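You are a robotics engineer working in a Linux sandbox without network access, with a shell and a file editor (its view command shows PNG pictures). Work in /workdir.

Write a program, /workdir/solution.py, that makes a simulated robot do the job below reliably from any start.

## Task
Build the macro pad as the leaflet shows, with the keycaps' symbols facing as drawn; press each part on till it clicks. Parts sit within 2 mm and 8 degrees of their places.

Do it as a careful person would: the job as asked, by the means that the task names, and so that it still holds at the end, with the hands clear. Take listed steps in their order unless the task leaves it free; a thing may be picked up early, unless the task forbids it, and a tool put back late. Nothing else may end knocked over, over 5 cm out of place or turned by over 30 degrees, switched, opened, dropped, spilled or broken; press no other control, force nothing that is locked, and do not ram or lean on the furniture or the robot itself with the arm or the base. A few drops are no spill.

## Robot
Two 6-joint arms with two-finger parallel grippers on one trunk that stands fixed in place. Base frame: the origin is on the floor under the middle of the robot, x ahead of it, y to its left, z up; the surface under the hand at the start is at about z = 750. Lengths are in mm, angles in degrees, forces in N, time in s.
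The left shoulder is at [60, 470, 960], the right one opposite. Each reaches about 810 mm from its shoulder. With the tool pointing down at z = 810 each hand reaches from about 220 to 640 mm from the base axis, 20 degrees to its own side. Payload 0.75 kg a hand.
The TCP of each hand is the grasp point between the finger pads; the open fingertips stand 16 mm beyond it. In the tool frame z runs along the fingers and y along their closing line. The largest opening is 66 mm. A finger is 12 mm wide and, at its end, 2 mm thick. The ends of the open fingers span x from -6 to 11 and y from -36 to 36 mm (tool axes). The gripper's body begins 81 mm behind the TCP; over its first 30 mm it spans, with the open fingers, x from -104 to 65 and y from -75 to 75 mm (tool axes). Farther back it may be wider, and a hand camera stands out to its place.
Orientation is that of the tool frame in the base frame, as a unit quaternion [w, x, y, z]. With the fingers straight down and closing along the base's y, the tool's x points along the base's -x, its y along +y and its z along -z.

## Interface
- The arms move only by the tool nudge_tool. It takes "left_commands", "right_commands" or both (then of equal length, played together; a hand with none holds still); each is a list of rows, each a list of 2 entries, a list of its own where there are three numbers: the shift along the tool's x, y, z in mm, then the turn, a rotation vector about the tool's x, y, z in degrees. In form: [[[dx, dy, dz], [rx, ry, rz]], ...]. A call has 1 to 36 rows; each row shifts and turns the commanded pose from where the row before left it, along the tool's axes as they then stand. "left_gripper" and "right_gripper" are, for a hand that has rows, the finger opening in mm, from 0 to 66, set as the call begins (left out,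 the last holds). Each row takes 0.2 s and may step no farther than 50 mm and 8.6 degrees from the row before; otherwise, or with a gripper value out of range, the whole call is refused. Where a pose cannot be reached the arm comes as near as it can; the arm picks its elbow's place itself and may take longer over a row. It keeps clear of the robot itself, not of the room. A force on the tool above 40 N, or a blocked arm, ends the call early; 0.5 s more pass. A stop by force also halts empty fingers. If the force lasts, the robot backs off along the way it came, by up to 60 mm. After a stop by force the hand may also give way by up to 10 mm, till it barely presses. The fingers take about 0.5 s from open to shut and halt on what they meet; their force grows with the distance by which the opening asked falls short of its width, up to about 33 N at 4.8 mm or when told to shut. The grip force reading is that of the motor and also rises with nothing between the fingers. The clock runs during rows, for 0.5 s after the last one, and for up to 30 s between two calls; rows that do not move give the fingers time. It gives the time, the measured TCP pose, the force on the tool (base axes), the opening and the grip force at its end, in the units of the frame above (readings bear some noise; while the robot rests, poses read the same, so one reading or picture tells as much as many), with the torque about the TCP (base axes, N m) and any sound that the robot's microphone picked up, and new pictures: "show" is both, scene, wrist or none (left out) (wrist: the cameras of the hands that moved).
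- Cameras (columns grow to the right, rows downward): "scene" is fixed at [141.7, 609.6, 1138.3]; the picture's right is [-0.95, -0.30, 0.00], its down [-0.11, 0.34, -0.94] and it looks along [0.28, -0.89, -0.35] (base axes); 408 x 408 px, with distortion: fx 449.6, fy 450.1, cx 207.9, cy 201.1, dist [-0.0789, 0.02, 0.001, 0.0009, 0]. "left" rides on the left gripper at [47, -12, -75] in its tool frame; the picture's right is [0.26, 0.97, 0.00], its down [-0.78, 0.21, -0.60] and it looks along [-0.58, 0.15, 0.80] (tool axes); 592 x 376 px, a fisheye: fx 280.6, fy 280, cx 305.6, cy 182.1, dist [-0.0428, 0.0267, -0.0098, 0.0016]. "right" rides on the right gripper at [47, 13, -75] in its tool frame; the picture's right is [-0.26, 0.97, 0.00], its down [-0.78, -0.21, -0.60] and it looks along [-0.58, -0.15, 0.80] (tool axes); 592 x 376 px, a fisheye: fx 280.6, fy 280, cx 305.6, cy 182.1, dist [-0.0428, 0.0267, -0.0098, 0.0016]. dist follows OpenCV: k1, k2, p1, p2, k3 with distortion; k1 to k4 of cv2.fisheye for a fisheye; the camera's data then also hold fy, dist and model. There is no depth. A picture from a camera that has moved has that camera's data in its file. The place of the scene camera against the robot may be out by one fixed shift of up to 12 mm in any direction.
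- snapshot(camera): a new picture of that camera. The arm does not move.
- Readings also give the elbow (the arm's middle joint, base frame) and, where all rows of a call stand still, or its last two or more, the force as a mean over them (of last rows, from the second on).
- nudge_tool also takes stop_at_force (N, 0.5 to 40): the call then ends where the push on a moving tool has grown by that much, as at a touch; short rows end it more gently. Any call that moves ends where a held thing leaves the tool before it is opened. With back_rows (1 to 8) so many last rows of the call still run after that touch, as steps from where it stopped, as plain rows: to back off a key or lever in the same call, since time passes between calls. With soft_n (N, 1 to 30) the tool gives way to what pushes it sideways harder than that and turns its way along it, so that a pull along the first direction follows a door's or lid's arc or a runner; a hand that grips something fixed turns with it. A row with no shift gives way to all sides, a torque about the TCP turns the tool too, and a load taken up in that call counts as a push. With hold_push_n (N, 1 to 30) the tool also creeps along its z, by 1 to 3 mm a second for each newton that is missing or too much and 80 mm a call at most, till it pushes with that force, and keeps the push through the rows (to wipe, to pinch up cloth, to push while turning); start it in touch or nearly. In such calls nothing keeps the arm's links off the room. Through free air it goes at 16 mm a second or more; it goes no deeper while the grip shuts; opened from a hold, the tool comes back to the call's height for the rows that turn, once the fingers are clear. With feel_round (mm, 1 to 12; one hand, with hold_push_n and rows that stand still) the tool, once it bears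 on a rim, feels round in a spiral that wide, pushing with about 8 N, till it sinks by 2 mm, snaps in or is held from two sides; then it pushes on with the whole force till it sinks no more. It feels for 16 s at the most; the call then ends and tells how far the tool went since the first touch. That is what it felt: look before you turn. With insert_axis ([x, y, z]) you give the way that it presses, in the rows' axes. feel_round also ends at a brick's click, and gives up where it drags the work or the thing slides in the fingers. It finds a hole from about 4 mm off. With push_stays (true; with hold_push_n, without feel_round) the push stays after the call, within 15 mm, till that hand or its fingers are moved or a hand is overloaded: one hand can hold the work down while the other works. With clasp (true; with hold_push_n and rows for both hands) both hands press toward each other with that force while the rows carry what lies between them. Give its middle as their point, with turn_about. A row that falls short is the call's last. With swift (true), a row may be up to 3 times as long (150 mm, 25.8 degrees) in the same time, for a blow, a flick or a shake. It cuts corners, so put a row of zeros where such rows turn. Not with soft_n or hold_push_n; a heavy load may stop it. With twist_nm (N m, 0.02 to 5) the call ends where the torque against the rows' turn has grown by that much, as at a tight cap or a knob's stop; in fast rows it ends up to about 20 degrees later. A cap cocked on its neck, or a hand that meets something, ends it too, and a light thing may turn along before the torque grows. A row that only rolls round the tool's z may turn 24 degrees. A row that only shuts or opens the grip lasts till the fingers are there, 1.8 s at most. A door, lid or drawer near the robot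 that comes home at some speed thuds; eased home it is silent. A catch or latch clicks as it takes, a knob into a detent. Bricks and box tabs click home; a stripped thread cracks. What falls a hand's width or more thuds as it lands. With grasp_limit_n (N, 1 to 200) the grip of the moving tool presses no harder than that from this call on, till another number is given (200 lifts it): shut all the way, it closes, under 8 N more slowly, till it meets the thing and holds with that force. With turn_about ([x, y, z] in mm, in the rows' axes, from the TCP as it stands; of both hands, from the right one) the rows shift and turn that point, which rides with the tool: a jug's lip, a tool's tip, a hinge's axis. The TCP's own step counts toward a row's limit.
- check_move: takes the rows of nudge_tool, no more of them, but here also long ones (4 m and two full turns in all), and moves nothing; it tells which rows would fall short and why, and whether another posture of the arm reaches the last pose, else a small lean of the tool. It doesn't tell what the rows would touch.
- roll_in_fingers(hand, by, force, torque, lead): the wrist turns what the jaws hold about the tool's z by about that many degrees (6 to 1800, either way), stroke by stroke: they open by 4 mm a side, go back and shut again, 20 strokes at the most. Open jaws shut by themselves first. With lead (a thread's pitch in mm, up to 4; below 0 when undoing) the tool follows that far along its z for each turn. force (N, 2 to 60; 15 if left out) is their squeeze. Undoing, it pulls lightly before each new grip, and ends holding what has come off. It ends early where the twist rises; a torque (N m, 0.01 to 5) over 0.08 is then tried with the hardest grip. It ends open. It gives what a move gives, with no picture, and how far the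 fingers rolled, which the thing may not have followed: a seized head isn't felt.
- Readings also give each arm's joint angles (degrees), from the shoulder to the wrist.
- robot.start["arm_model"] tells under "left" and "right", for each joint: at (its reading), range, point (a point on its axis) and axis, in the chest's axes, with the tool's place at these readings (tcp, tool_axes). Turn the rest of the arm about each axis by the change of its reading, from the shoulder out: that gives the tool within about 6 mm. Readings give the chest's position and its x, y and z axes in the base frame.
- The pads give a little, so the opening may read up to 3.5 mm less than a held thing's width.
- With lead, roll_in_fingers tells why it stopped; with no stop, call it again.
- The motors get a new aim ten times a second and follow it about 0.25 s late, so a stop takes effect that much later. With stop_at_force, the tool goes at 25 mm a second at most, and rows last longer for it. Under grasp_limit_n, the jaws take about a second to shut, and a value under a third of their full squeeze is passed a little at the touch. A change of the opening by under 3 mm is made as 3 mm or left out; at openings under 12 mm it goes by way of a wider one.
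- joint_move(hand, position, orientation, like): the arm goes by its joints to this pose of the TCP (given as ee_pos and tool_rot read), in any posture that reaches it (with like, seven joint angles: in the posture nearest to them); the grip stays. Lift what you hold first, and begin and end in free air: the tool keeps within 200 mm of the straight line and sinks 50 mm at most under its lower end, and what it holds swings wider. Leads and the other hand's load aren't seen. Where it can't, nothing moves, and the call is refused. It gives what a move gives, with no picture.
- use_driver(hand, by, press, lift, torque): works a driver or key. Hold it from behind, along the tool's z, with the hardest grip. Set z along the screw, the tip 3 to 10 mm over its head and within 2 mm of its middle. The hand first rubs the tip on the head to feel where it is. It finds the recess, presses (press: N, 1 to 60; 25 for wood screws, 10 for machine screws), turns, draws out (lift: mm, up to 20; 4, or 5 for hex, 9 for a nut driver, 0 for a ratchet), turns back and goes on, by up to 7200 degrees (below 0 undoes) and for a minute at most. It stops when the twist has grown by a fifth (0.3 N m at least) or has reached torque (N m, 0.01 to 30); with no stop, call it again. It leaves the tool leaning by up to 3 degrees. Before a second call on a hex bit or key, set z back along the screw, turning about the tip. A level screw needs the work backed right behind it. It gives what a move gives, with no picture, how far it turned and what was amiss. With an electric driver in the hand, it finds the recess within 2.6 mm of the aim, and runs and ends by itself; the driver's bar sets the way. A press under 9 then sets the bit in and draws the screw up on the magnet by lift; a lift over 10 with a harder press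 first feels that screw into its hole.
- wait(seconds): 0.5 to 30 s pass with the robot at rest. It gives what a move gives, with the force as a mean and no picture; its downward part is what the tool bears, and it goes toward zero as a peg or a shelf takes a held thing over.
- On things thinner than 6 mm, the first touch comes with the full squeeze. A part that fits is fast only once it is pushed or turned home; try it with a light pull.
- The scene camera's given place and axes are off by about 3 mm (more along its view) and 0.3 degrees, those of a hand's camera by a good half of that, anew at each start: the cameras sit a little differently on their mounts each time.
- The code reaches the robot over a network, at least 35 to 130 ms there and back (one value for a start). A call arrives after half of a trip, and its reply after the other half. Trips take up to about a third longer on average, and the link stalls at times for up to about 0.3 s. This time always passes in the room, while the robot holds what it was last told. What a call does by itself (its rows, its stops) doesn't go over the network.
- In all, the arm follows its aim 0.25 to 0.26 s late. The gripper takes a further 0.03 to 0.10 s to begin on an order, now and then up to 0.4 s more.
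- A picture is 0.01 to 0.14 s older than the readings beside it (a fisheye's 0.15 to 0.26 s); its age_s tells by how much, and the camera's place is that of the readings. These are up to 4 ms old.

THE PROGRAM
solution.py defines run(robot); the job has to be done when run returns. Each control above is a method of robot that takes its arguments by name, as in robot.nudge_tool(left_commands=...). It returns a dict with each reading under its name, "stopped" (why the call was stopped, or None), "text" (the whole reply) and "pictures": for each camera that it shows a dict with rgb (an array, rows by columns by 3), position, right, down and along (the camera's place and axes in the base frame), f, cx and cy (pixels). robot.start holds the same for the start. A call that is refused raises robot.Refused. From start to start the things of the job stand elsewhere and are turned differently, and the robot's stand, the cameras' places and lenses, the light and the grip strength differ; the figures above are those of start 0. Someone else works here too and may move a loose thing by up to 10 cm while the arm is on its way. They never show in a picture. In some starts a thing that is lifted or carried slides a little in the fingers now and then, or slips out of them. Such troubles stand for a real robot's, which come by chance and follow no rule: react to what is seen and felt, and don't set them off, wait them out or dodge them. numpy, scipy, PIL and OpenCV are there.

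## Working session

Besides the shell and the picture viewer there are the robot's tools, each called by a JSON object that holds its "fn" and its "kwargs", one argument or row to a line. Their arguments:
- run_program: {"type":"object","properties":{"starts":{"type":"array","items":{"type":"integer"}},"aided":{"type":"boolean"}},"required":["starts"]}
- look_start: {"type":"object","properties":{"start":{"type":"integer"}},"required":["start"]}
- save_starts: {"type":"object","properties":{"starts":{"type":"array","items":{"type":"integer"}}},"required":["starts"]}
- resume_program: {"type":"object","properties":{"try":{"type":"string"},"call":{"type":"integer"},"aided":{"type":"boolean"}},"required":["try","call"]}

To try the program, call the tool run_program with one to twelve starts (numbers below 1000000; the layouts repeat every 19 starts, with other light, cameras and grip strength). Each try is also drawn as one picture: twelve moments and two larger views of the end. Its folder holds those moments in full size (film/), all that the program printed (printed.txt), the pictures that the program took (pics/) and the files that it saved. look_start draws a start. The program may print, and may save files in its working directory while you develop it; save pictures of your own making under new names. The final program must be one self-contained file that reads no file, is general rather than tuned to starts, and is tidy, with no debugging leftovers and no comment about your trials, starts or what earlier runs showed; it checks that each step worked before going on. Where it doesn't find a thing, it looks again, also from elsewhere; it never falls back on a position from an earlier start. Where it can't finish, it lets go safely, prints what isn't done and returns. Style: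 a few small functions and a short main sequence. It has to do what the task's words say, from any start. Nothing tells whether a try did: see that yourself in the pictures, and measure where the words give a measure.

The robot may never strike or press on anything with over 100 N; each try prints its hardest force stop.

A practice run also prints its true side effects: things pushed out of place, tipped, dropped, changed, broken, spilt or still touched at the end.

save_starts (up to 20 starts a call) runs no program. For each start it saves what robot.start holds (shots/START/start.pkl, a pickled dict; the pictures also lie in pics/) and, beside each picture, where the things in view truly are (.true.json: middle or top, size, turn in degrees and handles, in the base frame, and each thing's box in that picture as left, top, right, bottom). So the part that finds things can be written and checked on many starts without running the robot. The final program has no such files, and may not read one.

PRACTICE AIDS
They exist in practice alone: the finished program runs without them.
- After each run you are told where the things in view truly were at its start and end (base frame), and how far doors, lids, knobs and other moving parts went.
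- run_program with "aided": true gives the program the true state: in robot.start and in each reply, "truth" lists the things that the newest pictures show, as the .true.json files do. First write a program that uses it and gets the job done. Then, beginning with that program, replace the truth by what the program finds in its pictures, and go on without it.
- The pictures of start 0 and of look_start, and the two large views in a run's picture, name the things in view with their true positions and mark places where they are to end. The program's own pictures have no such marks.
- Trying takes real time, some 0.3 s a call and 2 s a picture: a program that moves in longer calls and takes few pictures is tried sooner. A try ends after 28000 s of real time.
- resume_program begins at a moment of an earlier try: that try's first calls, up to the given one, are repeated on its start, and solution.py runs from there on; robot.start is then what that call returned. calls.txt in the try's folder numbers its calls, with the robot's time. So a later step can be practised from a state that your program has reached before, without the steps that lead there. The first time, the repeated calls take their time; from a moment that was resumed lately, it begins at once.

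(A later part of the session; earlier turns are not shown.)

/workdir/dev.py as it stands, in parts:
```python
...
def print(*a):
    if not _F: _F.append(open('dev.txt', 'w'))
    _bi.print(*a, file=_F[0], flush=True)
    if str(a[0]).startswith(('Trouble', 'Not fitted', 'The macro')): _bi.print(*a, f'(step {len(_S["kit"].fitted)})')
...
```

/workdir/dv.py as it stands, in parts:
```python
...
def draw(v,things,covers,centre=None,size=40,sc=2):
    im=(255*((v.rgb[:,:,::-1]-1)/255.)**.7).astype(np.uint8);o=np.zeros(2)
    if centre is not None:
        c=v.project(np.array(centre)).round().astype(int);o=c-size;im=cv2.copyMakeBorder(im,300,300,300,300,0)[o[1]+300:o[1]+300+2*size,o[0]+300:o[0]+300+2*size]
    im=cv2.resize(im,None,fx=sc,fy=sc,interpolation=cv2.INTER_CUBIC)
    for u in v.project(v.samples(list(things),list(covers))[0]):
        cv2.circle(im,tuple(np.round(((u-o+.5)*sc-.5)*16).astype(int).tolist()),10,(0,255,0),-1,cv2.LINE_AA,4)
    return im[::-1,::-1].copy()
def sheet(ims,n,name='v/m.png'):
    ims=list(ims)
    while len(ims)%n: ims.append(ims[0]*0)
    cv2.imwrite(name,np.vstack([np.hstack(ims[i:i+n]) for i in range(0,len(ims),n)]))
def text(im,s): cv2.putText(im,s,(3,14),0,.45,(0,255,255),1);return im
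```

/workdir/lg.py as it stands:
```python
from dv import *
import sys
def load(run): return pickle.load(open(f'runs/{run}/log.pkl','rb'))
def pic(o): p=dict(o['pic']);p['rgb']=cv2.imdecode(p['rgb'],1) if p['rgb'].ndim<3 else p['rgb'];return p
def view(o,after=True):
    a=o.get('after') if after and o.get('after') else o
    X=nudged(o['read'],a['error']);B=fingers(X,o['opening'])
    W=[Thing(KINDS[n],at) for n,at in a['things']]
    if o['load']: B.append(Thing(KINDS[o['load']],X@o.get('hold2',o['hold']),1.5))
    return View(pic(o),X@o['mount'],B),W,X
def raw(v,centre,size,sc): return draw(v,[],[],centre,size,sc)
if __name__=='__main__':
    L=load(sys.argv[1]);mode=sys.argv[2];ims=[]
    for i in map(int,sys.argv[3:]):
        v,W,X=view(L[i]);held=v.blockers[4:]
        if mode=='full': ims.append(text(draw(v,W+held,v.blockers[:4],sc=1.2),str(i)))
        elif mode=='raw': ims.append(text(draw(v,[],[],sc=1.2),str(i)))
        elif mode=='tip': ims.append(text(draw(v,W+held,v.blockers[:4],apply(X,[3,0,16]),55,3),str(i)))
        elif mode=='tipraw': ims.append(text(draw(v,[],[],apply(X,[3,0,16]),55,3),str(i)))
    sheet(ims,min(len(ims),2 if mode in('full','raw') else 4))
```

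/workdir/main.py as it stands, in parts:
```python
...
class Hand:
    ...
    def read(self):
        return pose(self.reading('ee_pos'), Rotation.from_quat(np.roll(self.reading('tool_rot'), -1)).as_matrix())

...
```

View /workdir/v/m.png

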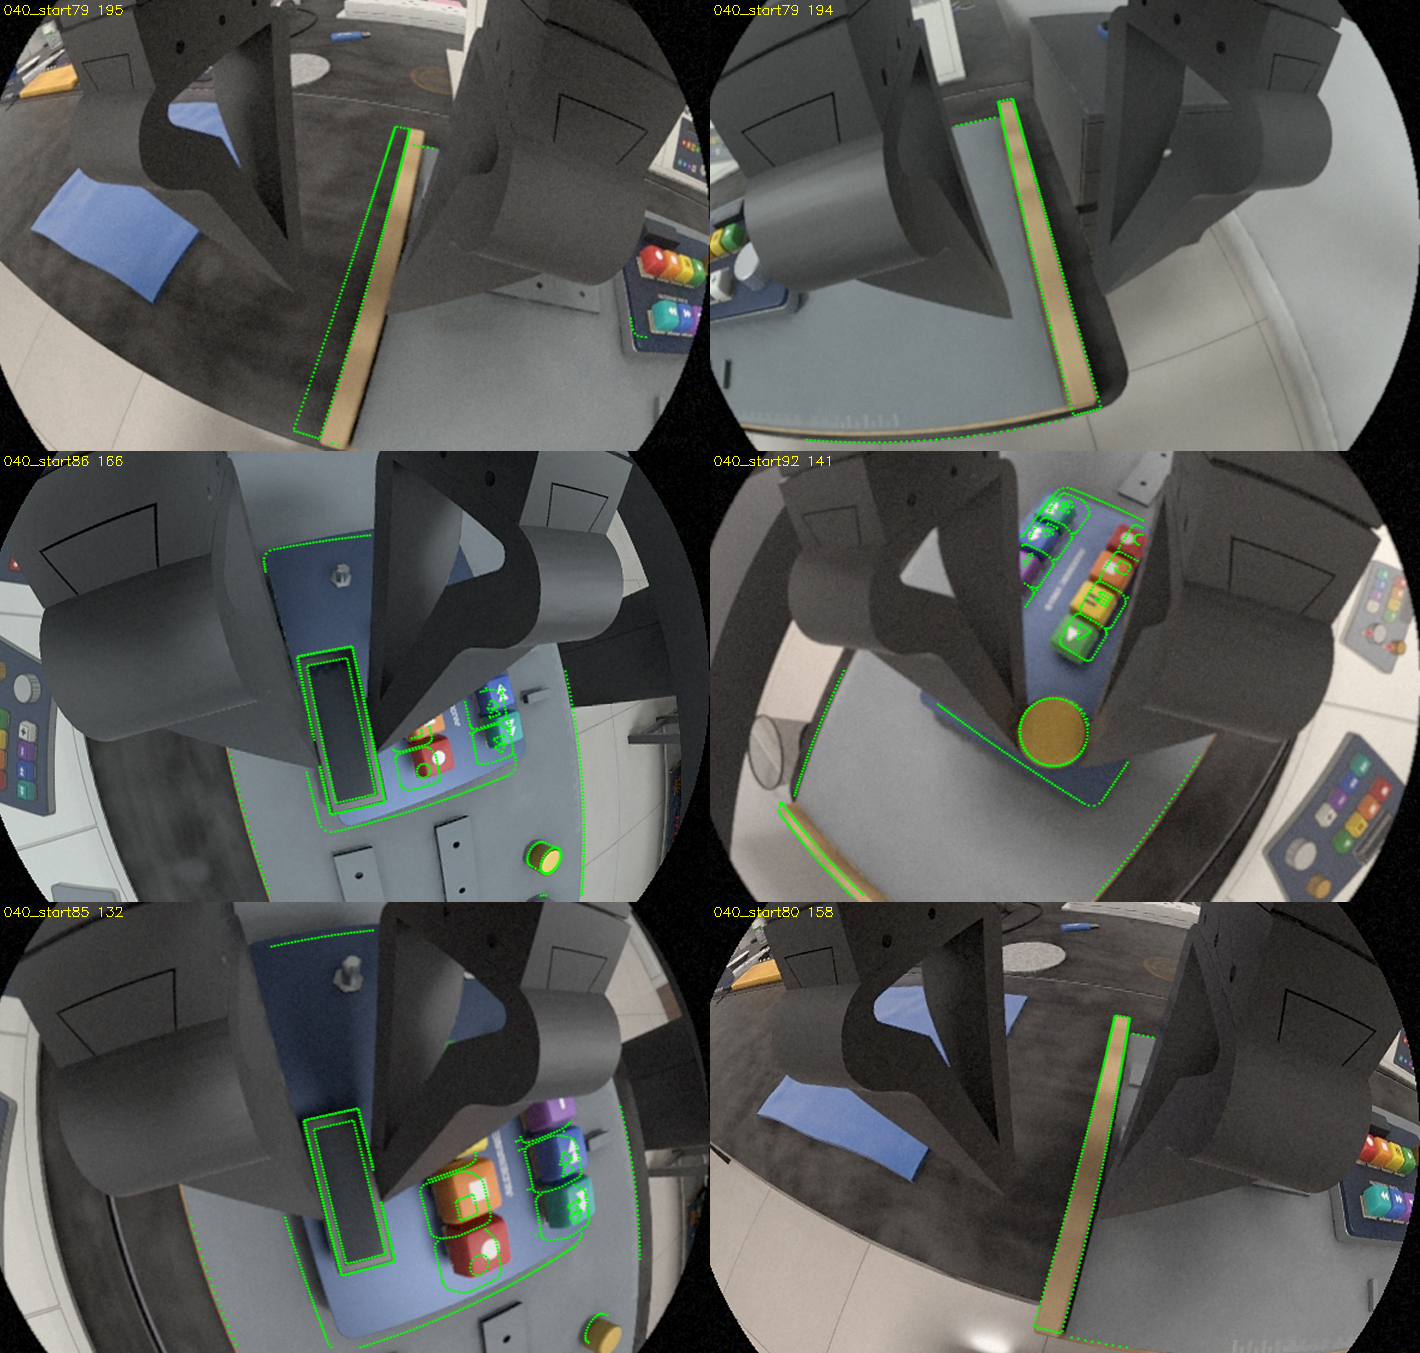

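```bash
cd /workdir && cat > t73.py <<'E'
import re,sys,glob,numpy as np
np.set_printoptions(suppress=True,precision=1,linewidth=200)
def nums(s): return np.array([float(x) for x in re.findall(r'-?\d+\.?\d*',s)])
R={}
for run in sys.argv[1:]:
  for f in sorted(glob.glob(f'runs/{run}_*/dev.txt')):
    L=open(f).read().split('\n');v=0
    for i,l in enumerate(L):
        if l.startswith('  VARIANT'): v=int(l.split()[1])
        if l.startswith('  PUSH') and ' feel ' in l:
            name=l.split(' feel')[0].split()[-1];w=1 if [x for x in L[:i] if x.startswith('  GRIP')][-1].split()[1]=='left' else -1
            pre=nums([x for x in L[:i] if x.startswith('     hold')][-1].split('[')[1].split(']')[0]);post=nums(l.split('[')[1].split(']')[0])
            went=[x for x in L[i-4:i] if 'went since' in x]
            went=nums(went[0].split(':')[1]) if went else np.zeros(3);touch=post[:3]-went
            R.setdefault((name,v),[]).append(np.r_['True' in l,nums(l.split('dt')[1])[0],touch[:2]*[1,w],post[:2]*[1,w],np.hypot(*post[:2]),int(f.split('start')[1].split('/')[0])])
for n,r in sorted(R.items()):
    r=np.array(r);print(n,len(r),'miss',int((r[:,0]==0).sum()),'dt',r[:,1].mean().round(1),'touch',r[:,2:4].mean(0),r[:,2:4].std(0),'end',r[:,4:6].mean(0),r[:,4:6].std(0),'>3:',(r[:,6]>3).sum())
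    for x in r[(r[:,0]==0)|(r[:,6]>3.5)]: print('      ',x)
E
python t73.py 039 040
```

```text
('display', 0) 11 miss 2 dt 10.1 touch [ 0.3 -1.3] [1.1 1.4] end [-0.3 -0.4] [0.8 0.6] >3: 0
       [ 0.  18.   1.3 -0.4  0.3 -0.8  0.9 77. ]
       [ 0.  18.1  2.1 -3.6  1.1 -1.4  1.8 93. ]
('display', 1) 10 miss 2 dt 10.9 touch [ 0.6 -1.6] [0.9 0.9] end [-1.2  0.2] [2.2 1.9] >3: 3
       [ 0.  17.9  1.9 -1.9  2.8 -1.5  3.2 63. ]
       [ 1.  10.8 -0.7 -0.9 -2.9  2.6  3.9 73. ]
       [ 0.  16.8  0.5 -1.  -6.1  4.4  7.5 85. ]
('keycap', 0) 54 miss 5 dt 10.6 touch [ 0.1 -0.9] [0.7 0.5] end [-0.8 -0.3] [0.9 1.1] >3: 2
       [ 0.  17.6  0.  -0.6 -0.3 -0.3  0.4 79. ]
       [ 0.  17.7 -0.1 -1.1 -0.4 -0.7  0.8 80. ]
       [ 0.  17.7  0.2 -0.7  0.1 -0.4  0.4 85. ]
       [ 1.  11.4  0.7 -0.6 -2.8  3.9  4.8 86. ]
       [ 0.  17.8 -0.6 -1.  -0.8 -0.6  1.  93. ]
       [ 0.  17.8  0.1 -1.2 -1.4 -1.9  2.4 93. ]
       [ 1.  17.6 -0.5 -2.6 -3.8  0.5  3.8 93. ]
('keycap', 1) 35 miss 1 dt 7.8 touch [ 0.3 -1.3] [0.8 1.2] end [-0.5 -0.5] [0.7 1.1] >3: 1
       [ 0.  16.6  1.1 -5.6 -1.1 -4.7  4.8 94. ]
('knob', 0) 18 miss 9 dt 12.3 touch [ 0.6 -0.8] [0.5 0.8] end [ 0.3 -1.3] [1.  1.3] >3: 4
       [ 0.  18.2 -0.4 -0.6 -0.3 -0.5  0.6 57. ]
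       [ 0.   6.2  1.4 -1.1  0.1 -0.1  0.1 60. ]
       [ 0.  18.1  1.   0.3  2.6 -2.6  3.7 80. ]
       [ 0.  14.5  1.2 -0.6  1.5 -1.4  2.1 83. ]
       [ 0.   4.3  0.6 -0.8 -0.1 -1.4  1.4 85. ]
       [ 0.  18.1  1.3  0.5  1.7 -1.8  2.5 89. ]
       [ 0.  10.4  0.2 -2.7  0.3 -3.1  3.1 92. ]
       [ 0.  18.   0.1 -0.8  0.8 -3.5  3.6 93. ]
       [ 0.   8.5  0.7 -1.5  0.3 -3.5  3.5 94. ]
('knob', 1) 18 miss 2 dt 8.5 touch [ 0.2 -0.8] [0.8 1. ] end [-0.6 -0.1] [1.3 1.1] >3: 2
       [ 1.  10.8 -0.2 -1.7 -3.3  2.   3.9 73. ]
       [ 0.   4.3  1.7 -0.9 -0.3 -0.4  0.5 79. ]
       [ 1.  10.5 -0.3 -0.9 -3.7  1.6  4.  86. ]
       [ 0.  11.6 -0.5  0.  -1.3 -0.6  1.4 89. ]
('switch', 0) 49 miss 2 dt 5.4 touch [ 0.2 -0.7] [0.6 0.5] end [ 0.3 -0.8] [0.7 0.6] >3: 1
       [ 0.  17.8  2.7  0.1  3.2  0.3  3.2 77. ]
       [ 0.  17.6  0.1 -2.3  0.2 -2.7  2.7 88. ]
('switch', 1) 52 miss 5 dt 5.7 touch [ 0.7 -1.1] [0.9 1. ] end [ 0.2 -0.3] [0.9 0.6] >3: 1
       [ 0.  17.7  0.8 -1.7  0.7 -1.7  1.8 79. ]
       [ 0.  17.5  2.3 -3.5 -1.9  2.1  2.8 86. ]
       [ 0.  17.9  2.2 -1.5  4.3  1.8  4.7 91. ]
       [ 0.  17.8 -0.2 -4.5 -1.2  0.6  1.3 94. ]
       [ 0.  12.4  0.9 -4.2  0.6 -0.8  1.  94. ]
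```

```bash
cd /workdir && awk '/===== 18/{c++} c>=1' runs/040_start89/dev.txt | grep -v "sight#\|orient#" | sed 's/ key switch \[.*//; s/array//g' | cut -c1-210 | head -64
```

```text
===== 18 large knob [387.4 177.3 766.5] tilt 0 yaw 1 c1037 FIT left tilt 32 stretch 343 roll 80 at [385. 183. 777.] open 40 cost 45 crowd 0
  look#159 c1039 t=1320 [0.56, 1.0] err [-0.5 -0.8  2.1  0.1  0.7  0.6] large knob [387.3 177.2 758.7] 1.3 tip [-3.4  0.7 76.8]
  look#160 c1041 t=1323 [0.66, 0.94] err [-0.8  0.5  1.9 -0.1  0.3  0.6] large knob [387.  177.2 758.7] 1.7 tip [ 1.4 -3.2 24.6]
     settle 14 [-0.23 -0.26 -0.09] lag [ 0.6  1.9 -4.6]
  look#161 c1056 t=1335 [0.78, 0.81] err [-0.7  0.9  2.   0.   0.8  0.6] large knob [387.1 177.  758.7] 1.9 tip [ 0.5 -0.2  4.1]
  GRIP left 28.8 12.0 moved [ 1.1 -1.2  0.5] tip [ 1.67 -1.54  4.69]
  VARIANT 1
  look#162 c1060 t=1343 [0.72, 0.73] err [ 6.   5.1 -0.1 -0.   0.2 -0.5] pad [471.7 -27.6 776.5] 1.3 tip 
     hold 0.79 [ 5.2  3.4 53.4  1.4 -0.4  0.1] tip [ 0.4 -1.2  4.6] open 28.8 tool [ 0.3 -0.3 -0.3] white keycap [431.0, -34.0, 787.0] yaw -90.0 tilt 0
  look#163 c1062 t=1347 [0.73, 0.73] err [ 6.3  5.1  0.2  0.1  0.1 -0.4] pad [471.7 -27.6 776.5] 1.3 tip 
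     hold 0.78 [ 3.8 -1.5 37.4  1.1 -0.9  0.7] tip [ 0.4 -1.3  4.5] open 28.8 tool [-0.1 -0.3  0.4] white keycap [431.0, -34.0, 787.0] yaw -90.0 tilt 0
     settle 6 [ 0.36  0.35 -0.67] lag [-4.4  1.4 -9.2]
  look#164 c1069 t=1354 [0.74, 0.74] err [ 6.8  5.4  0.   0.1  0.2 -0.3] pad [471.7 -27.6 776.5] 1.3 tip 
     hold 0.75 [-0.2  0.5 14.4  1.  -1.4  0.8] tip [ 0.3 -1.3  4.3] open 28.8 tool [-0.4 -0.3  0.7] white keycap [431.0, -34.0, 787.0] yaw -90.0 tilt 0
  SQUEEZE 28.5 31.4
   TEXT the left tool went since the first touch: [-0.8, -0.6, -8.1]
   TEXT stopped in row 3 (left hand): it sank and bears again, or is held from two sides; the commanded pose is now the measured one
  PUSH c1071 large knob feel [-1.3 -0.6 -5.  -0.5 -1.6 -0.1] [-0.6, 0.9, 1.0] 26.9 dt 11.6 clicked False
  look#165 c1072 t=1369 [0.79, 0.79] err [9.3 3.4 0.  0.  0.1 0.9] pad [471.7 -27.6 776.5] 1.3 tip 
     hold 0.43 [ 1.3 -2.7 -5.1 -0.5 -1.7  1.1] tip [ 0.3 -1.3  4.3] open 26.9 tool [-1.9 -0.6  1. ]
  ENGAGED False [0.79, 0.79, 0.72, 0.41, 0.43] [ 1.3 -2.7 -5.1 -0.5 -1.7  1.1] tip [ 0.3 -1.3  4.3]
Trouble: the large knob did not click
RECOVER 1 c1072
  SQUEEZE 27.0 17.8
SET DOWN c1076
   put left tilt 36 stretch 520 roll 115 at [381. -59. 778.] large knob [381.2 -66.  767.4] tilt 3 yaw -19
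     hold 0.65 [-59.4  10.3   6.1  -3.8  -0.9 -19.5] tip [ 1.6 -3.3  2.4] open 27.0 tool  white keycap [429.0, -31.0, 787.0] yaw -92.0 tilt 0
     settle 5 [ 0.06 -0.94 -0.55] lag [-3.8  1.7 -8.5]
  INSPECT#168 c1091 t=1399 [0.81] [381. -64. 769.] score 0.98 large knob [380.6 -61.5 765.1] tilt 3 yaw 119 |
===== 18 large knob [380.6 -61.5 765.1] tilt 3 yaw 119 c1091 FIT right tilt 34 stretch 412 roll -106 at [379. -68. 776.] open 40 cost 37 crowd 0
  look#169 c1093 t=1402 [0.84, 0.97] err [ 2.7 -0.6  0.7 -1.  -0.9  2.3] large knob [380.3 -61.1 757.2] 2.1 tip [-2.1 -2.5 60.4]
  look#170 c1095 t=1406 [0.86, 0.16] err [ 1.8 -1.7  0.8 -1.1 -0.5  2.9] large knob [380.3 -61.1 757.2] 2.1 tip [-2.1 -1.7 14.1]
Trouble: the large knob is not where it was
RECOVER 2 c1095
HUNT large knob
  INSPECT#178 c1114 t=1445 [0.79] [362.  97. 764.] score 0.2 large knob [341.9 107.8 770.4] tilt 87 yaw -136 |
  INSPECT#179 c1116 t=1449 [0.94] [531. 179. 764.] score 0.15 large knob [515.9 161.4 770.3] tilt 96 yaw -175 |
  INSPECT#180 c1118 t=1453 [0.89] [544.  37. 764.] score 0.03 large knob [557.   24.4 770.3] tilt 82 yaw 0 |
  INSPECT#181 c1120 t=1456 [1.0] [358. 125. 764.] score 0.29 large knob [334.8 139.4 770.4] tilt 99 yaw 175 |
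  INSPECT#182 c1122 t=1460 [0.88] [541.  63. 764.] score 0.07 large knob [521.   76.  770.3] tilt 86 yaw 120 |
SURVEY [('pad', 466, -30, 0), ('board', 452, -27, 0)] floor 755.7 [([-0.5,  6.6,  2.5, -4.1, -0.7,  0.5]), ([ 1.5,  0.3, -1.7, -0.6,  0.5,  0.3])] MISSING ['large knob']
Trouble: the large knob was not found
RECOVER 3 c1122
HUNT large knob
  INSPECT#190 c1140 t=1498 [0.86] [362.  98. 766.] score 0.17 large knob [342.3 109.7 772.6] tilt 88 yaw -133 |
  INSPECT#191 c1142 t=1502 [0.86] [546.  25. 766.] score -0.05 large knob [563.7  18.6 772.6] tilt 88 yaw -40 |
  INSPECT#192 c1144 t=1505 [0.0] [417. 175. 766.] score -0.03 large knob [406.1 157.7 772.6] tilt 90 yaw 100 |
  INSPECT#193 c1146 t=1508 [0.94] [529. 179. 766.] score 0.16 large knob [515.6 161.7 772.6] tilt 94 yaw 174 |
  INSPECT#194 c1149 t=1516 [0.8] [362. -11. 766.] score 0.15 large knob [350.1   6.8 772.7] tilt 87 yaw 180 |
SURVEY [('pad', 466, -29, 0), ('board', 452, -26, 0)] floor 758.0 [([-4.2, -0.8, -0.6, -0.8, -1. ,  0.9]), ([ 0.5, -3.3,  3.2,  0.2,  0.4,  0.8])] MISSING ['large knob']
Trouble: the large knob was not found
RECOVER 4 c1149
HUNT large knob
  INSPECT#202 c1166 t=1551 [0.83] [362. 100. 766.] score 0.13 large knob [343.5 110.  772.6] tilt 87 yaw -134 |
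  INSPECT#203 c1168 t=1555 [0.83] [546.  27. 766.] score 0.01 large knob [556.6  13.4 772.6] tilt 83 yaw 0 |
  INSPECT#204 c1170 t=1557 [0.89] [540.  48. 766.] score 0.04 large knob [521.3  59.1 772.6] tilt 86 yaw 87 |
  INSPECT#205 c1173 t=1565 [0.76] [356.  -4. 766.] score 0.12 large knob [350.1  13.9 772.6] tilt 83 yaw -179 |
  INSPECT#206 c1176 t=1573 [0.0] [422. 169. 766.] score -0.02 large knob [410.8 151.6 772.6] tilt 90 yaw 100 |
SURVEY [('pad', 466, -29, 0), ('board', 452, -26, 0)] floor 758.0 [([ 0.1,  0.6, -0.6, -2.8, -0.5,  1.1]), ([ 0.2, -3.2,  2.8,  0. ,  0.4,  0.7])] MISSING ['large knob']
Trouble: the large knob was not found
RECOVER 5 c1176
HUNT large knob
  INSPECT#224 c1217 t=1662 [0.82] [549. -78. 766.] score 0.07 large knob [559.5 -74.3 773.2] tilt 88 yaw -3 |
  INSPECT#225 c1220 t=1669 [0.98] [549. 183. 766.] score 0.18 large knob [535.4 164.8 773.2] tilt 81 yaw -175 |
```

```bash
cd /workdir && grep -v "sight#\|orient#" runs/040_start91/dev.txt | awk '/===== 1 /{c++} c>=1' | sed 's/array//g' | cut -c1-210 | head -42
```

```text
===== 1 switch [440.2 200.6 767.4] tilt 0 yaw 0 c99 FIT left tilt 30 stretch 413 roll 78 at [440. 207. 784.] open 24 cost 42 crowd 0
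  look#16 c101 t=153 [0.93, 0.98] err [-1.4  1.5  1.9 -1.  -0.9  2. ] switch [440.1 200.3 758.4] 0.3 tip [-0.5 -1.8 67.4]
  look#17 c103 t=156 [0.76, 0.99] err [-0.9  1.6  1.7  0.5 -0.9  2.1] switch [440.1 200.5 758.4] 0.7 tip [ 4.  -3.2 29. ]
     settle 13 [-0.09 -0.4  -0.04] lag [-0.7  0.5 -1.7]
  look#18 c117 t=167 [0.78, 0.92] err [-0.7  2.3  1.   0.2 -1.   2.1] switch [440.1 200.4 758.4] 0.5 tip [0.4 0.1 9.8]
  GRIP left 13.2 13.6 moved [ 0.  -0.1  0.1] tip [0.4  0.06 9.89] key switch [444.0, 200.0, 768.0] yaw -91.0 tilt 0
  VARIANT 0
  look#19 c121 t=174 [0.8, 0.94] err [ 1.2 -0.4  2.7 -1.6  0.4  1.5] pad [461.4 -14.6 775.2] 0.9 tip 
     hold 0.78 [ 2.3 -0.3 58.1 -0.6  0.7 -1.5] tip [-0.1 -0.  10.1] open 13.2 tool [ 0.4  0.2 -0.8] key switch [469.0, 17.0, 833.0] yaw -91.0 tilt 1
  look#20 c123 t=176 [0.85, 0.95] err [ 0.8  0.1  2.8 -1.6  0.1  1.9] pad [461.4 -14.6 775.2] 1.0 tip 
     hold 0.85 [ 3.6  0.1 28.8 -1.1 -0.8 -0.8] tip [-0.1 -0.1 10.2] open 13.2 tool [-0.1 -1.4 -0. ] key switch [471.0, 18.0, 804.0] yaw -91.0 tilt 2
     settle 8 [ 0.15 -0.02  0.06] lag [-4.2 -0.6 -7. ]
  look#21 c132 t=184 [0.87, 1.0] err [ 0.5  0.5  2.6 -1.6  0.   2. ] pad [461.4 -14.5 775.2] 1.1 tip 
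     hold 0.86 [-0.9  1.5  6.9  0.8 -0.8 -0.6] tip [-0.1 -0.2 10.3] open 13.2 tool [-0.1 -1.4  0.1] key switch [467.0, 19.0, 782.0] yaw -90.0 tilt 2
  SQUEEZE 3.2 5.5
Trouble: the switch has slipped out
RECOVER 1 c133
  SQUEEZE 2.6 17.5
   TEXT heard: thud
HUNT switch
  INSPECT#39 c176 t=285 [0.82] [329.  29. 766.] score 0.43 switch [322.5  44.2 757.4] tilt 138 yaw -95 | key switch [444.0, 95.0, 768.0] yaw -90.0 tilt 0
  INSPECT#40 c179 t=293 [0.87] [323. -71. 757.] score 0.47 switch [323.3 -54.4 765.5] tilt 139 yaw -95 | blue keycap [395.0, -129.0, 764.0] yaw -90.0 tilt 0
  INSPECT#41 c181 t=296 [0.97] [ 328. -163.  766.] score 0.39 switch [ 322.5 -174.3  766.3] tilt 180 yaw -91 | yellow keycap [395.0, -178.0, 764.0] yaw -90.0 tilt 0
  INSPECT#42 c183 t=299 [0.98] [ 326. -143.  765.] score 0.43 switch [ 322.  -125.9  757.4] tilt 138 yaw -96 | blue keycap [395.0, -129.0, 764.0] yaw -90.0 tilt 0
  INSPECT#43 c185 t=302 [0.94] [322. -19. 765.] score 0.48 switch [322.5  -3.7 758.5] tilt 179 yaw -91 | blue keycap [395.0, -129.0, 764.0] yaw -90.0 tilt 0
SURVEY [('pad', 462, -15, 1), ('board', 443, -15, 0), ('green k', 516, -226, 0), ('switch', 503, 95, 0), ('blue ke', 395, -128, 0), ('purple ', 455, -177, 0), ('yellow ', 395, -177, 0), ('red key', 455, -226, 0
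===== 1 switch [503.4 165.4 767.2] tilt 0 yaw 0 c186 FIT left tilt 30 stretch 486 roll 89 at [503. 171. 783.] open 24 cost 43 crowd 0
  look#44 c188 t=311 [0.93, 0.96] err [ 1.   1.   3.1 -1.1 -1.1  1.4] switch [503.3 165.5 758.3] -0.6 tip [ 2.2 -1.1 76.8]
  look#45 c190 t=314 [0.89, 0.99] err [ 1.5  1.5  2.5 -0.8 -1.3  1.7] switch [503.4 165.6 758.3] 0.0 tip [ 4.7 -3.3 29.2]
     settle 22 [ 0.43 -0.95  1.79] lag [-1.9  0.8 -0.2]
  look#46 c213 t=332 [0.9, 0.91] err [ 2.   2.1  1.8 -0.8 -1.4  1.8] switch [503.5 165.6 758.3] -0.0 tip [-0.1  0.4  7.9]
     settle 14 [ 0.34  0.64 -0.11] lag [0.9 2.5 2.8]
  look#47 c228 t=343 [0.89, 0.96] err [ 1.9  1.9  1.3 -1.2 -1.   1.8] switch [503.4 165.6 758.3] -0.3 tip [-0.4 -1.6 10.5]
  GRIP left 13.2 11.9 moved [ 0.2 -0.3  0.5] tip [-0.24 -1.89 11.  ] key switch [504.0, 164.0, 769.0] yaw -90.0 tilt 0
  VARIANT 0
  look#48 c233 t=350 [0.94, 1.0] err [ 0.5 -0.   2.9 -1.8 -0.6  1.3] pad [462.  -14.6 775.1] 0.8 tip 
     hold 0.95 [-1.1 -0.8 57.5  0.5 -1.4 -0.2] tip [ 0.1 -1.6 11.1] open 13.2 tool [-0.3 -0.5 -0.4] key switch [467.0, 17.0, 835.0] yaw -89.0 tilt 1
  look#49 c235 t=353 [0.93, 0.98] err [ 0.8  0.   2.6 -1.9 -0.7  1.4] pad [462.  -14.6 775.1] 0.7 tip 
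     hold 0.98 [ 2.2 -0.9 28.5  1.  -1.2 -0.5] tip [ 0.1 -1.7 11. ] open 13.2 tool [-0.5 -0.9 -0.4] key switch [470.0, 16.0, 806.0] yaw -89.0 tilt 2
     settle 7 [ 0.16 -0.28 -0.04] lag [-4.9  0.2 -5.6]
  look#50 c243 t=360 [0.93, 0.99] err [ 1.   0.4  2.6 -1.7 -0.7  1.7] pad [462.  -14.6 775.1] 0.7 tip 
     hold 1.0 [-1.   1.4  7.5  0.3 -0.2 -0.2] tip [ 0.1 -1.6 10.9] open 13.2 tool [-0.5 -0.8 -0. ] key switch [467.0, 19.0, 784.0] yaw -89.0 tilt 1
```

```bash
cd /workdir && python - <<'E'
from lg import *
ims=[]
L=load('040_start89')
for i in [164,165,167,168,169,170]:
    v,W,X=view(L[i]);ims.append(text(draw(v,W+v.blockers[4:],v.blockers[:4],sc=1.2),f'{i}'))
    print(i,[(t['name'],t['centre'],t['tilt']) for t in L[i]['truth'] or [] if 'knob' in t['name']])
sheet(ims,2)
for i in range(170,len(L)):
    x=[(t['name'],t['centre'],t['tilt']) for t in L[i]['truth'] or [] if 'large knob' in t['name']]
    if x: print(i,x)
E
```

```text
164 []
165 []
167 []
168 []
169 []
170 []
```

View /workdir/v/m.png

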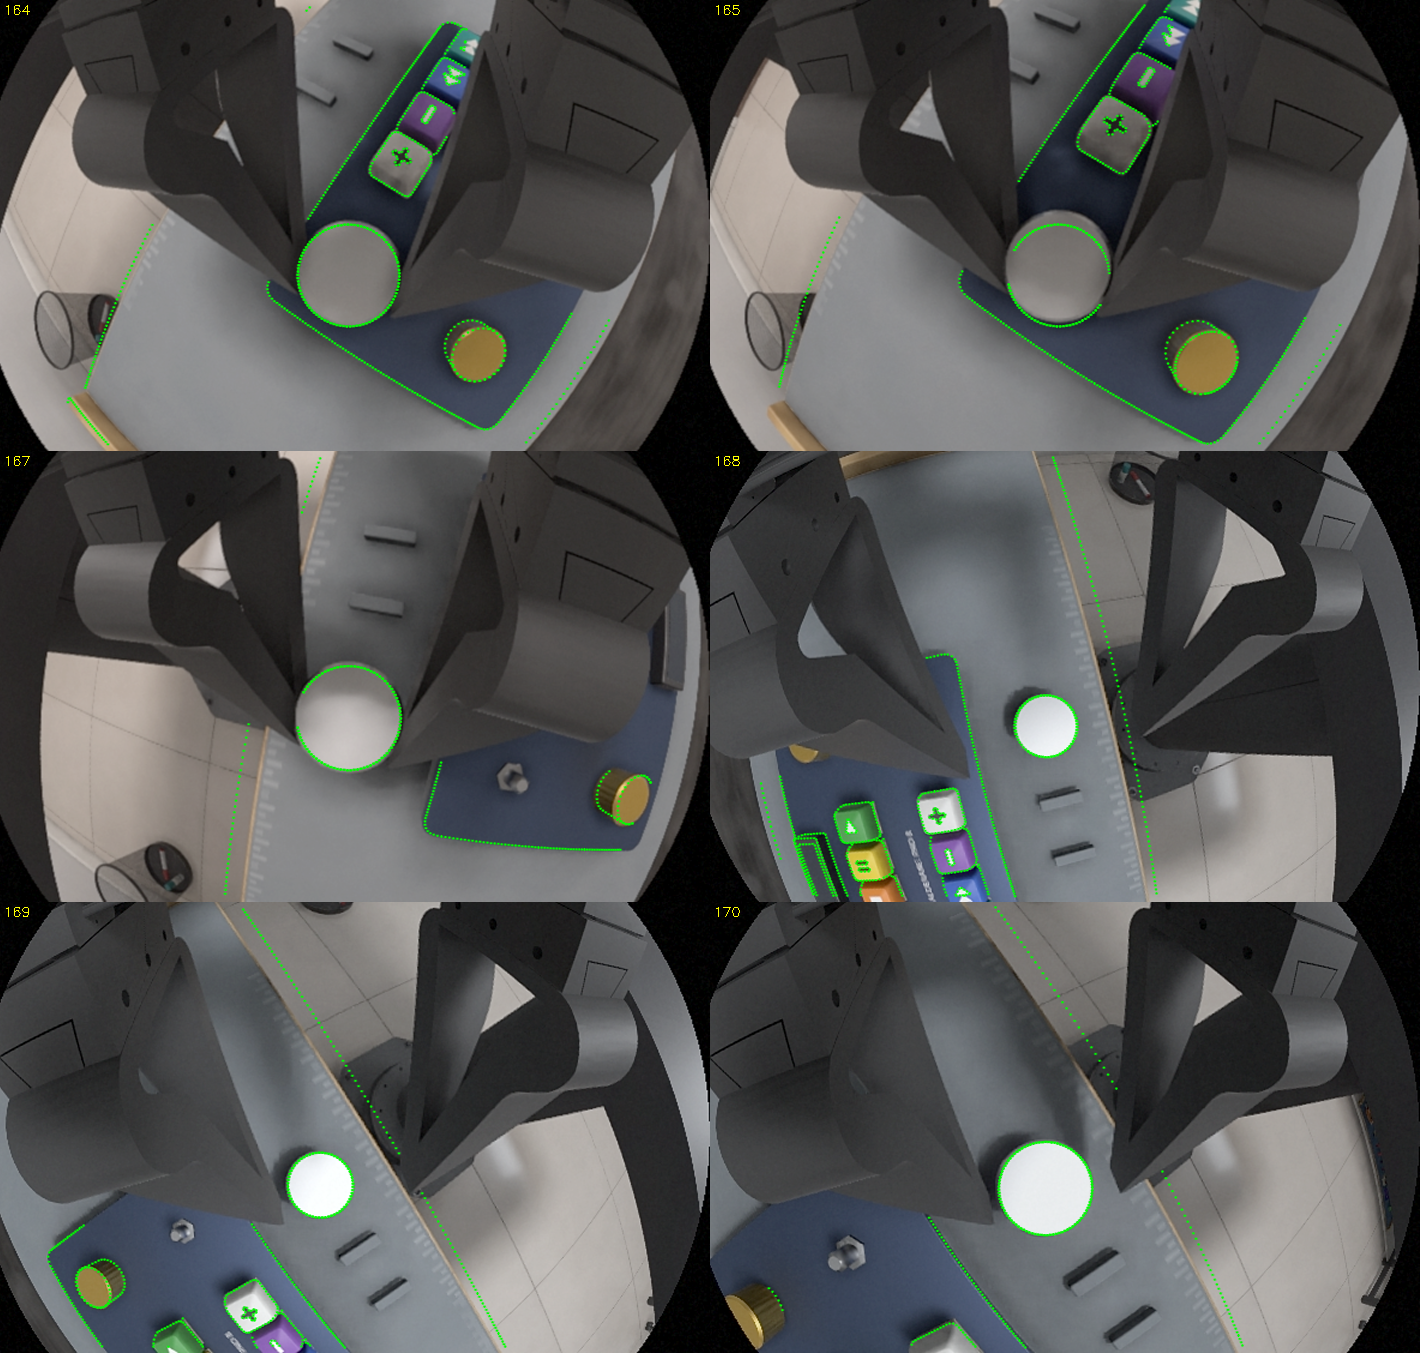

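```bash
cd /workdir && grep "sight#1[78]" runs/040_start89/dev.txt | cut -c1-140 | head -16; python - <<'E'
from lg import *
ims=[]
L=load('040_start89')
for i in [171,172,173,174,175,176]:
    v,W,X=view(L[i]);ims.append(text(draw(v,W+v.blockers[4:],v.blockers[:4],sc=1.2),f'{i}'))
sheet(ims,2)
E
```

```text
  sight#172 c1101 right [] board True seen 0 missing before 1 [-4.9  4.2 -1.3 -1.4 -0.7  3.1]
  sight#173 c1103 right [0.84] board True seen 0 missing before 1 [ 5.7  0.1  7.6 -1.9 -1.   3.3]
  sight#174 c1105 right [0.75] board True seen 1 missing before 1 [-0.1  6.5  3.  -4.1 -0.7  0.1]
  sight#175 c1108 left [] board True seen 1 missing before 0 [ 7.6 -2.6 -2.2 -0.7  0.1 -1.4]
  sight#176 c1110 left [0.92] board True seen 0 missing before 0 [ 0.9 -5.1  0.3 -0.   0.4  0.6]
  sight#177 c1112 left [0.7] board True seen 0 missing before 0 [ 0.7 -3.  -0.3 -0.2  0.4  0.6]
  sight#184 c1127 right [] board True seen 0 missing before 1 [-2.6  1.6 -5.  -1.3 -0.7  0.7]
  sight#185 c1129 right [0.95] board True seen 0 missing before 1 [ 2.3  0.8  1.6 -2.6 -0.6  1.2]
  sight#186 c1131 right [0.82] board True seen 1 missing before 1 [-0.   1.2  0.1 -2.8 -0.3 -0.3]
  sight#187 c1134 left [] board True seen 1 missing before 0 [ 5.4 -0.3  2.7 -0.8  0.1 -0.8]
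  sight#188 c1136 left [0.91] board True seen 0 missing before 0 [ 0.3 -4.2  4.4  0.2  0.4  0.8]
  sight#189 c1138 left [0.87] board True seen 0 missing before 0 [-0.1 -0.2  2.  -0.4  0.4  0.7]
```

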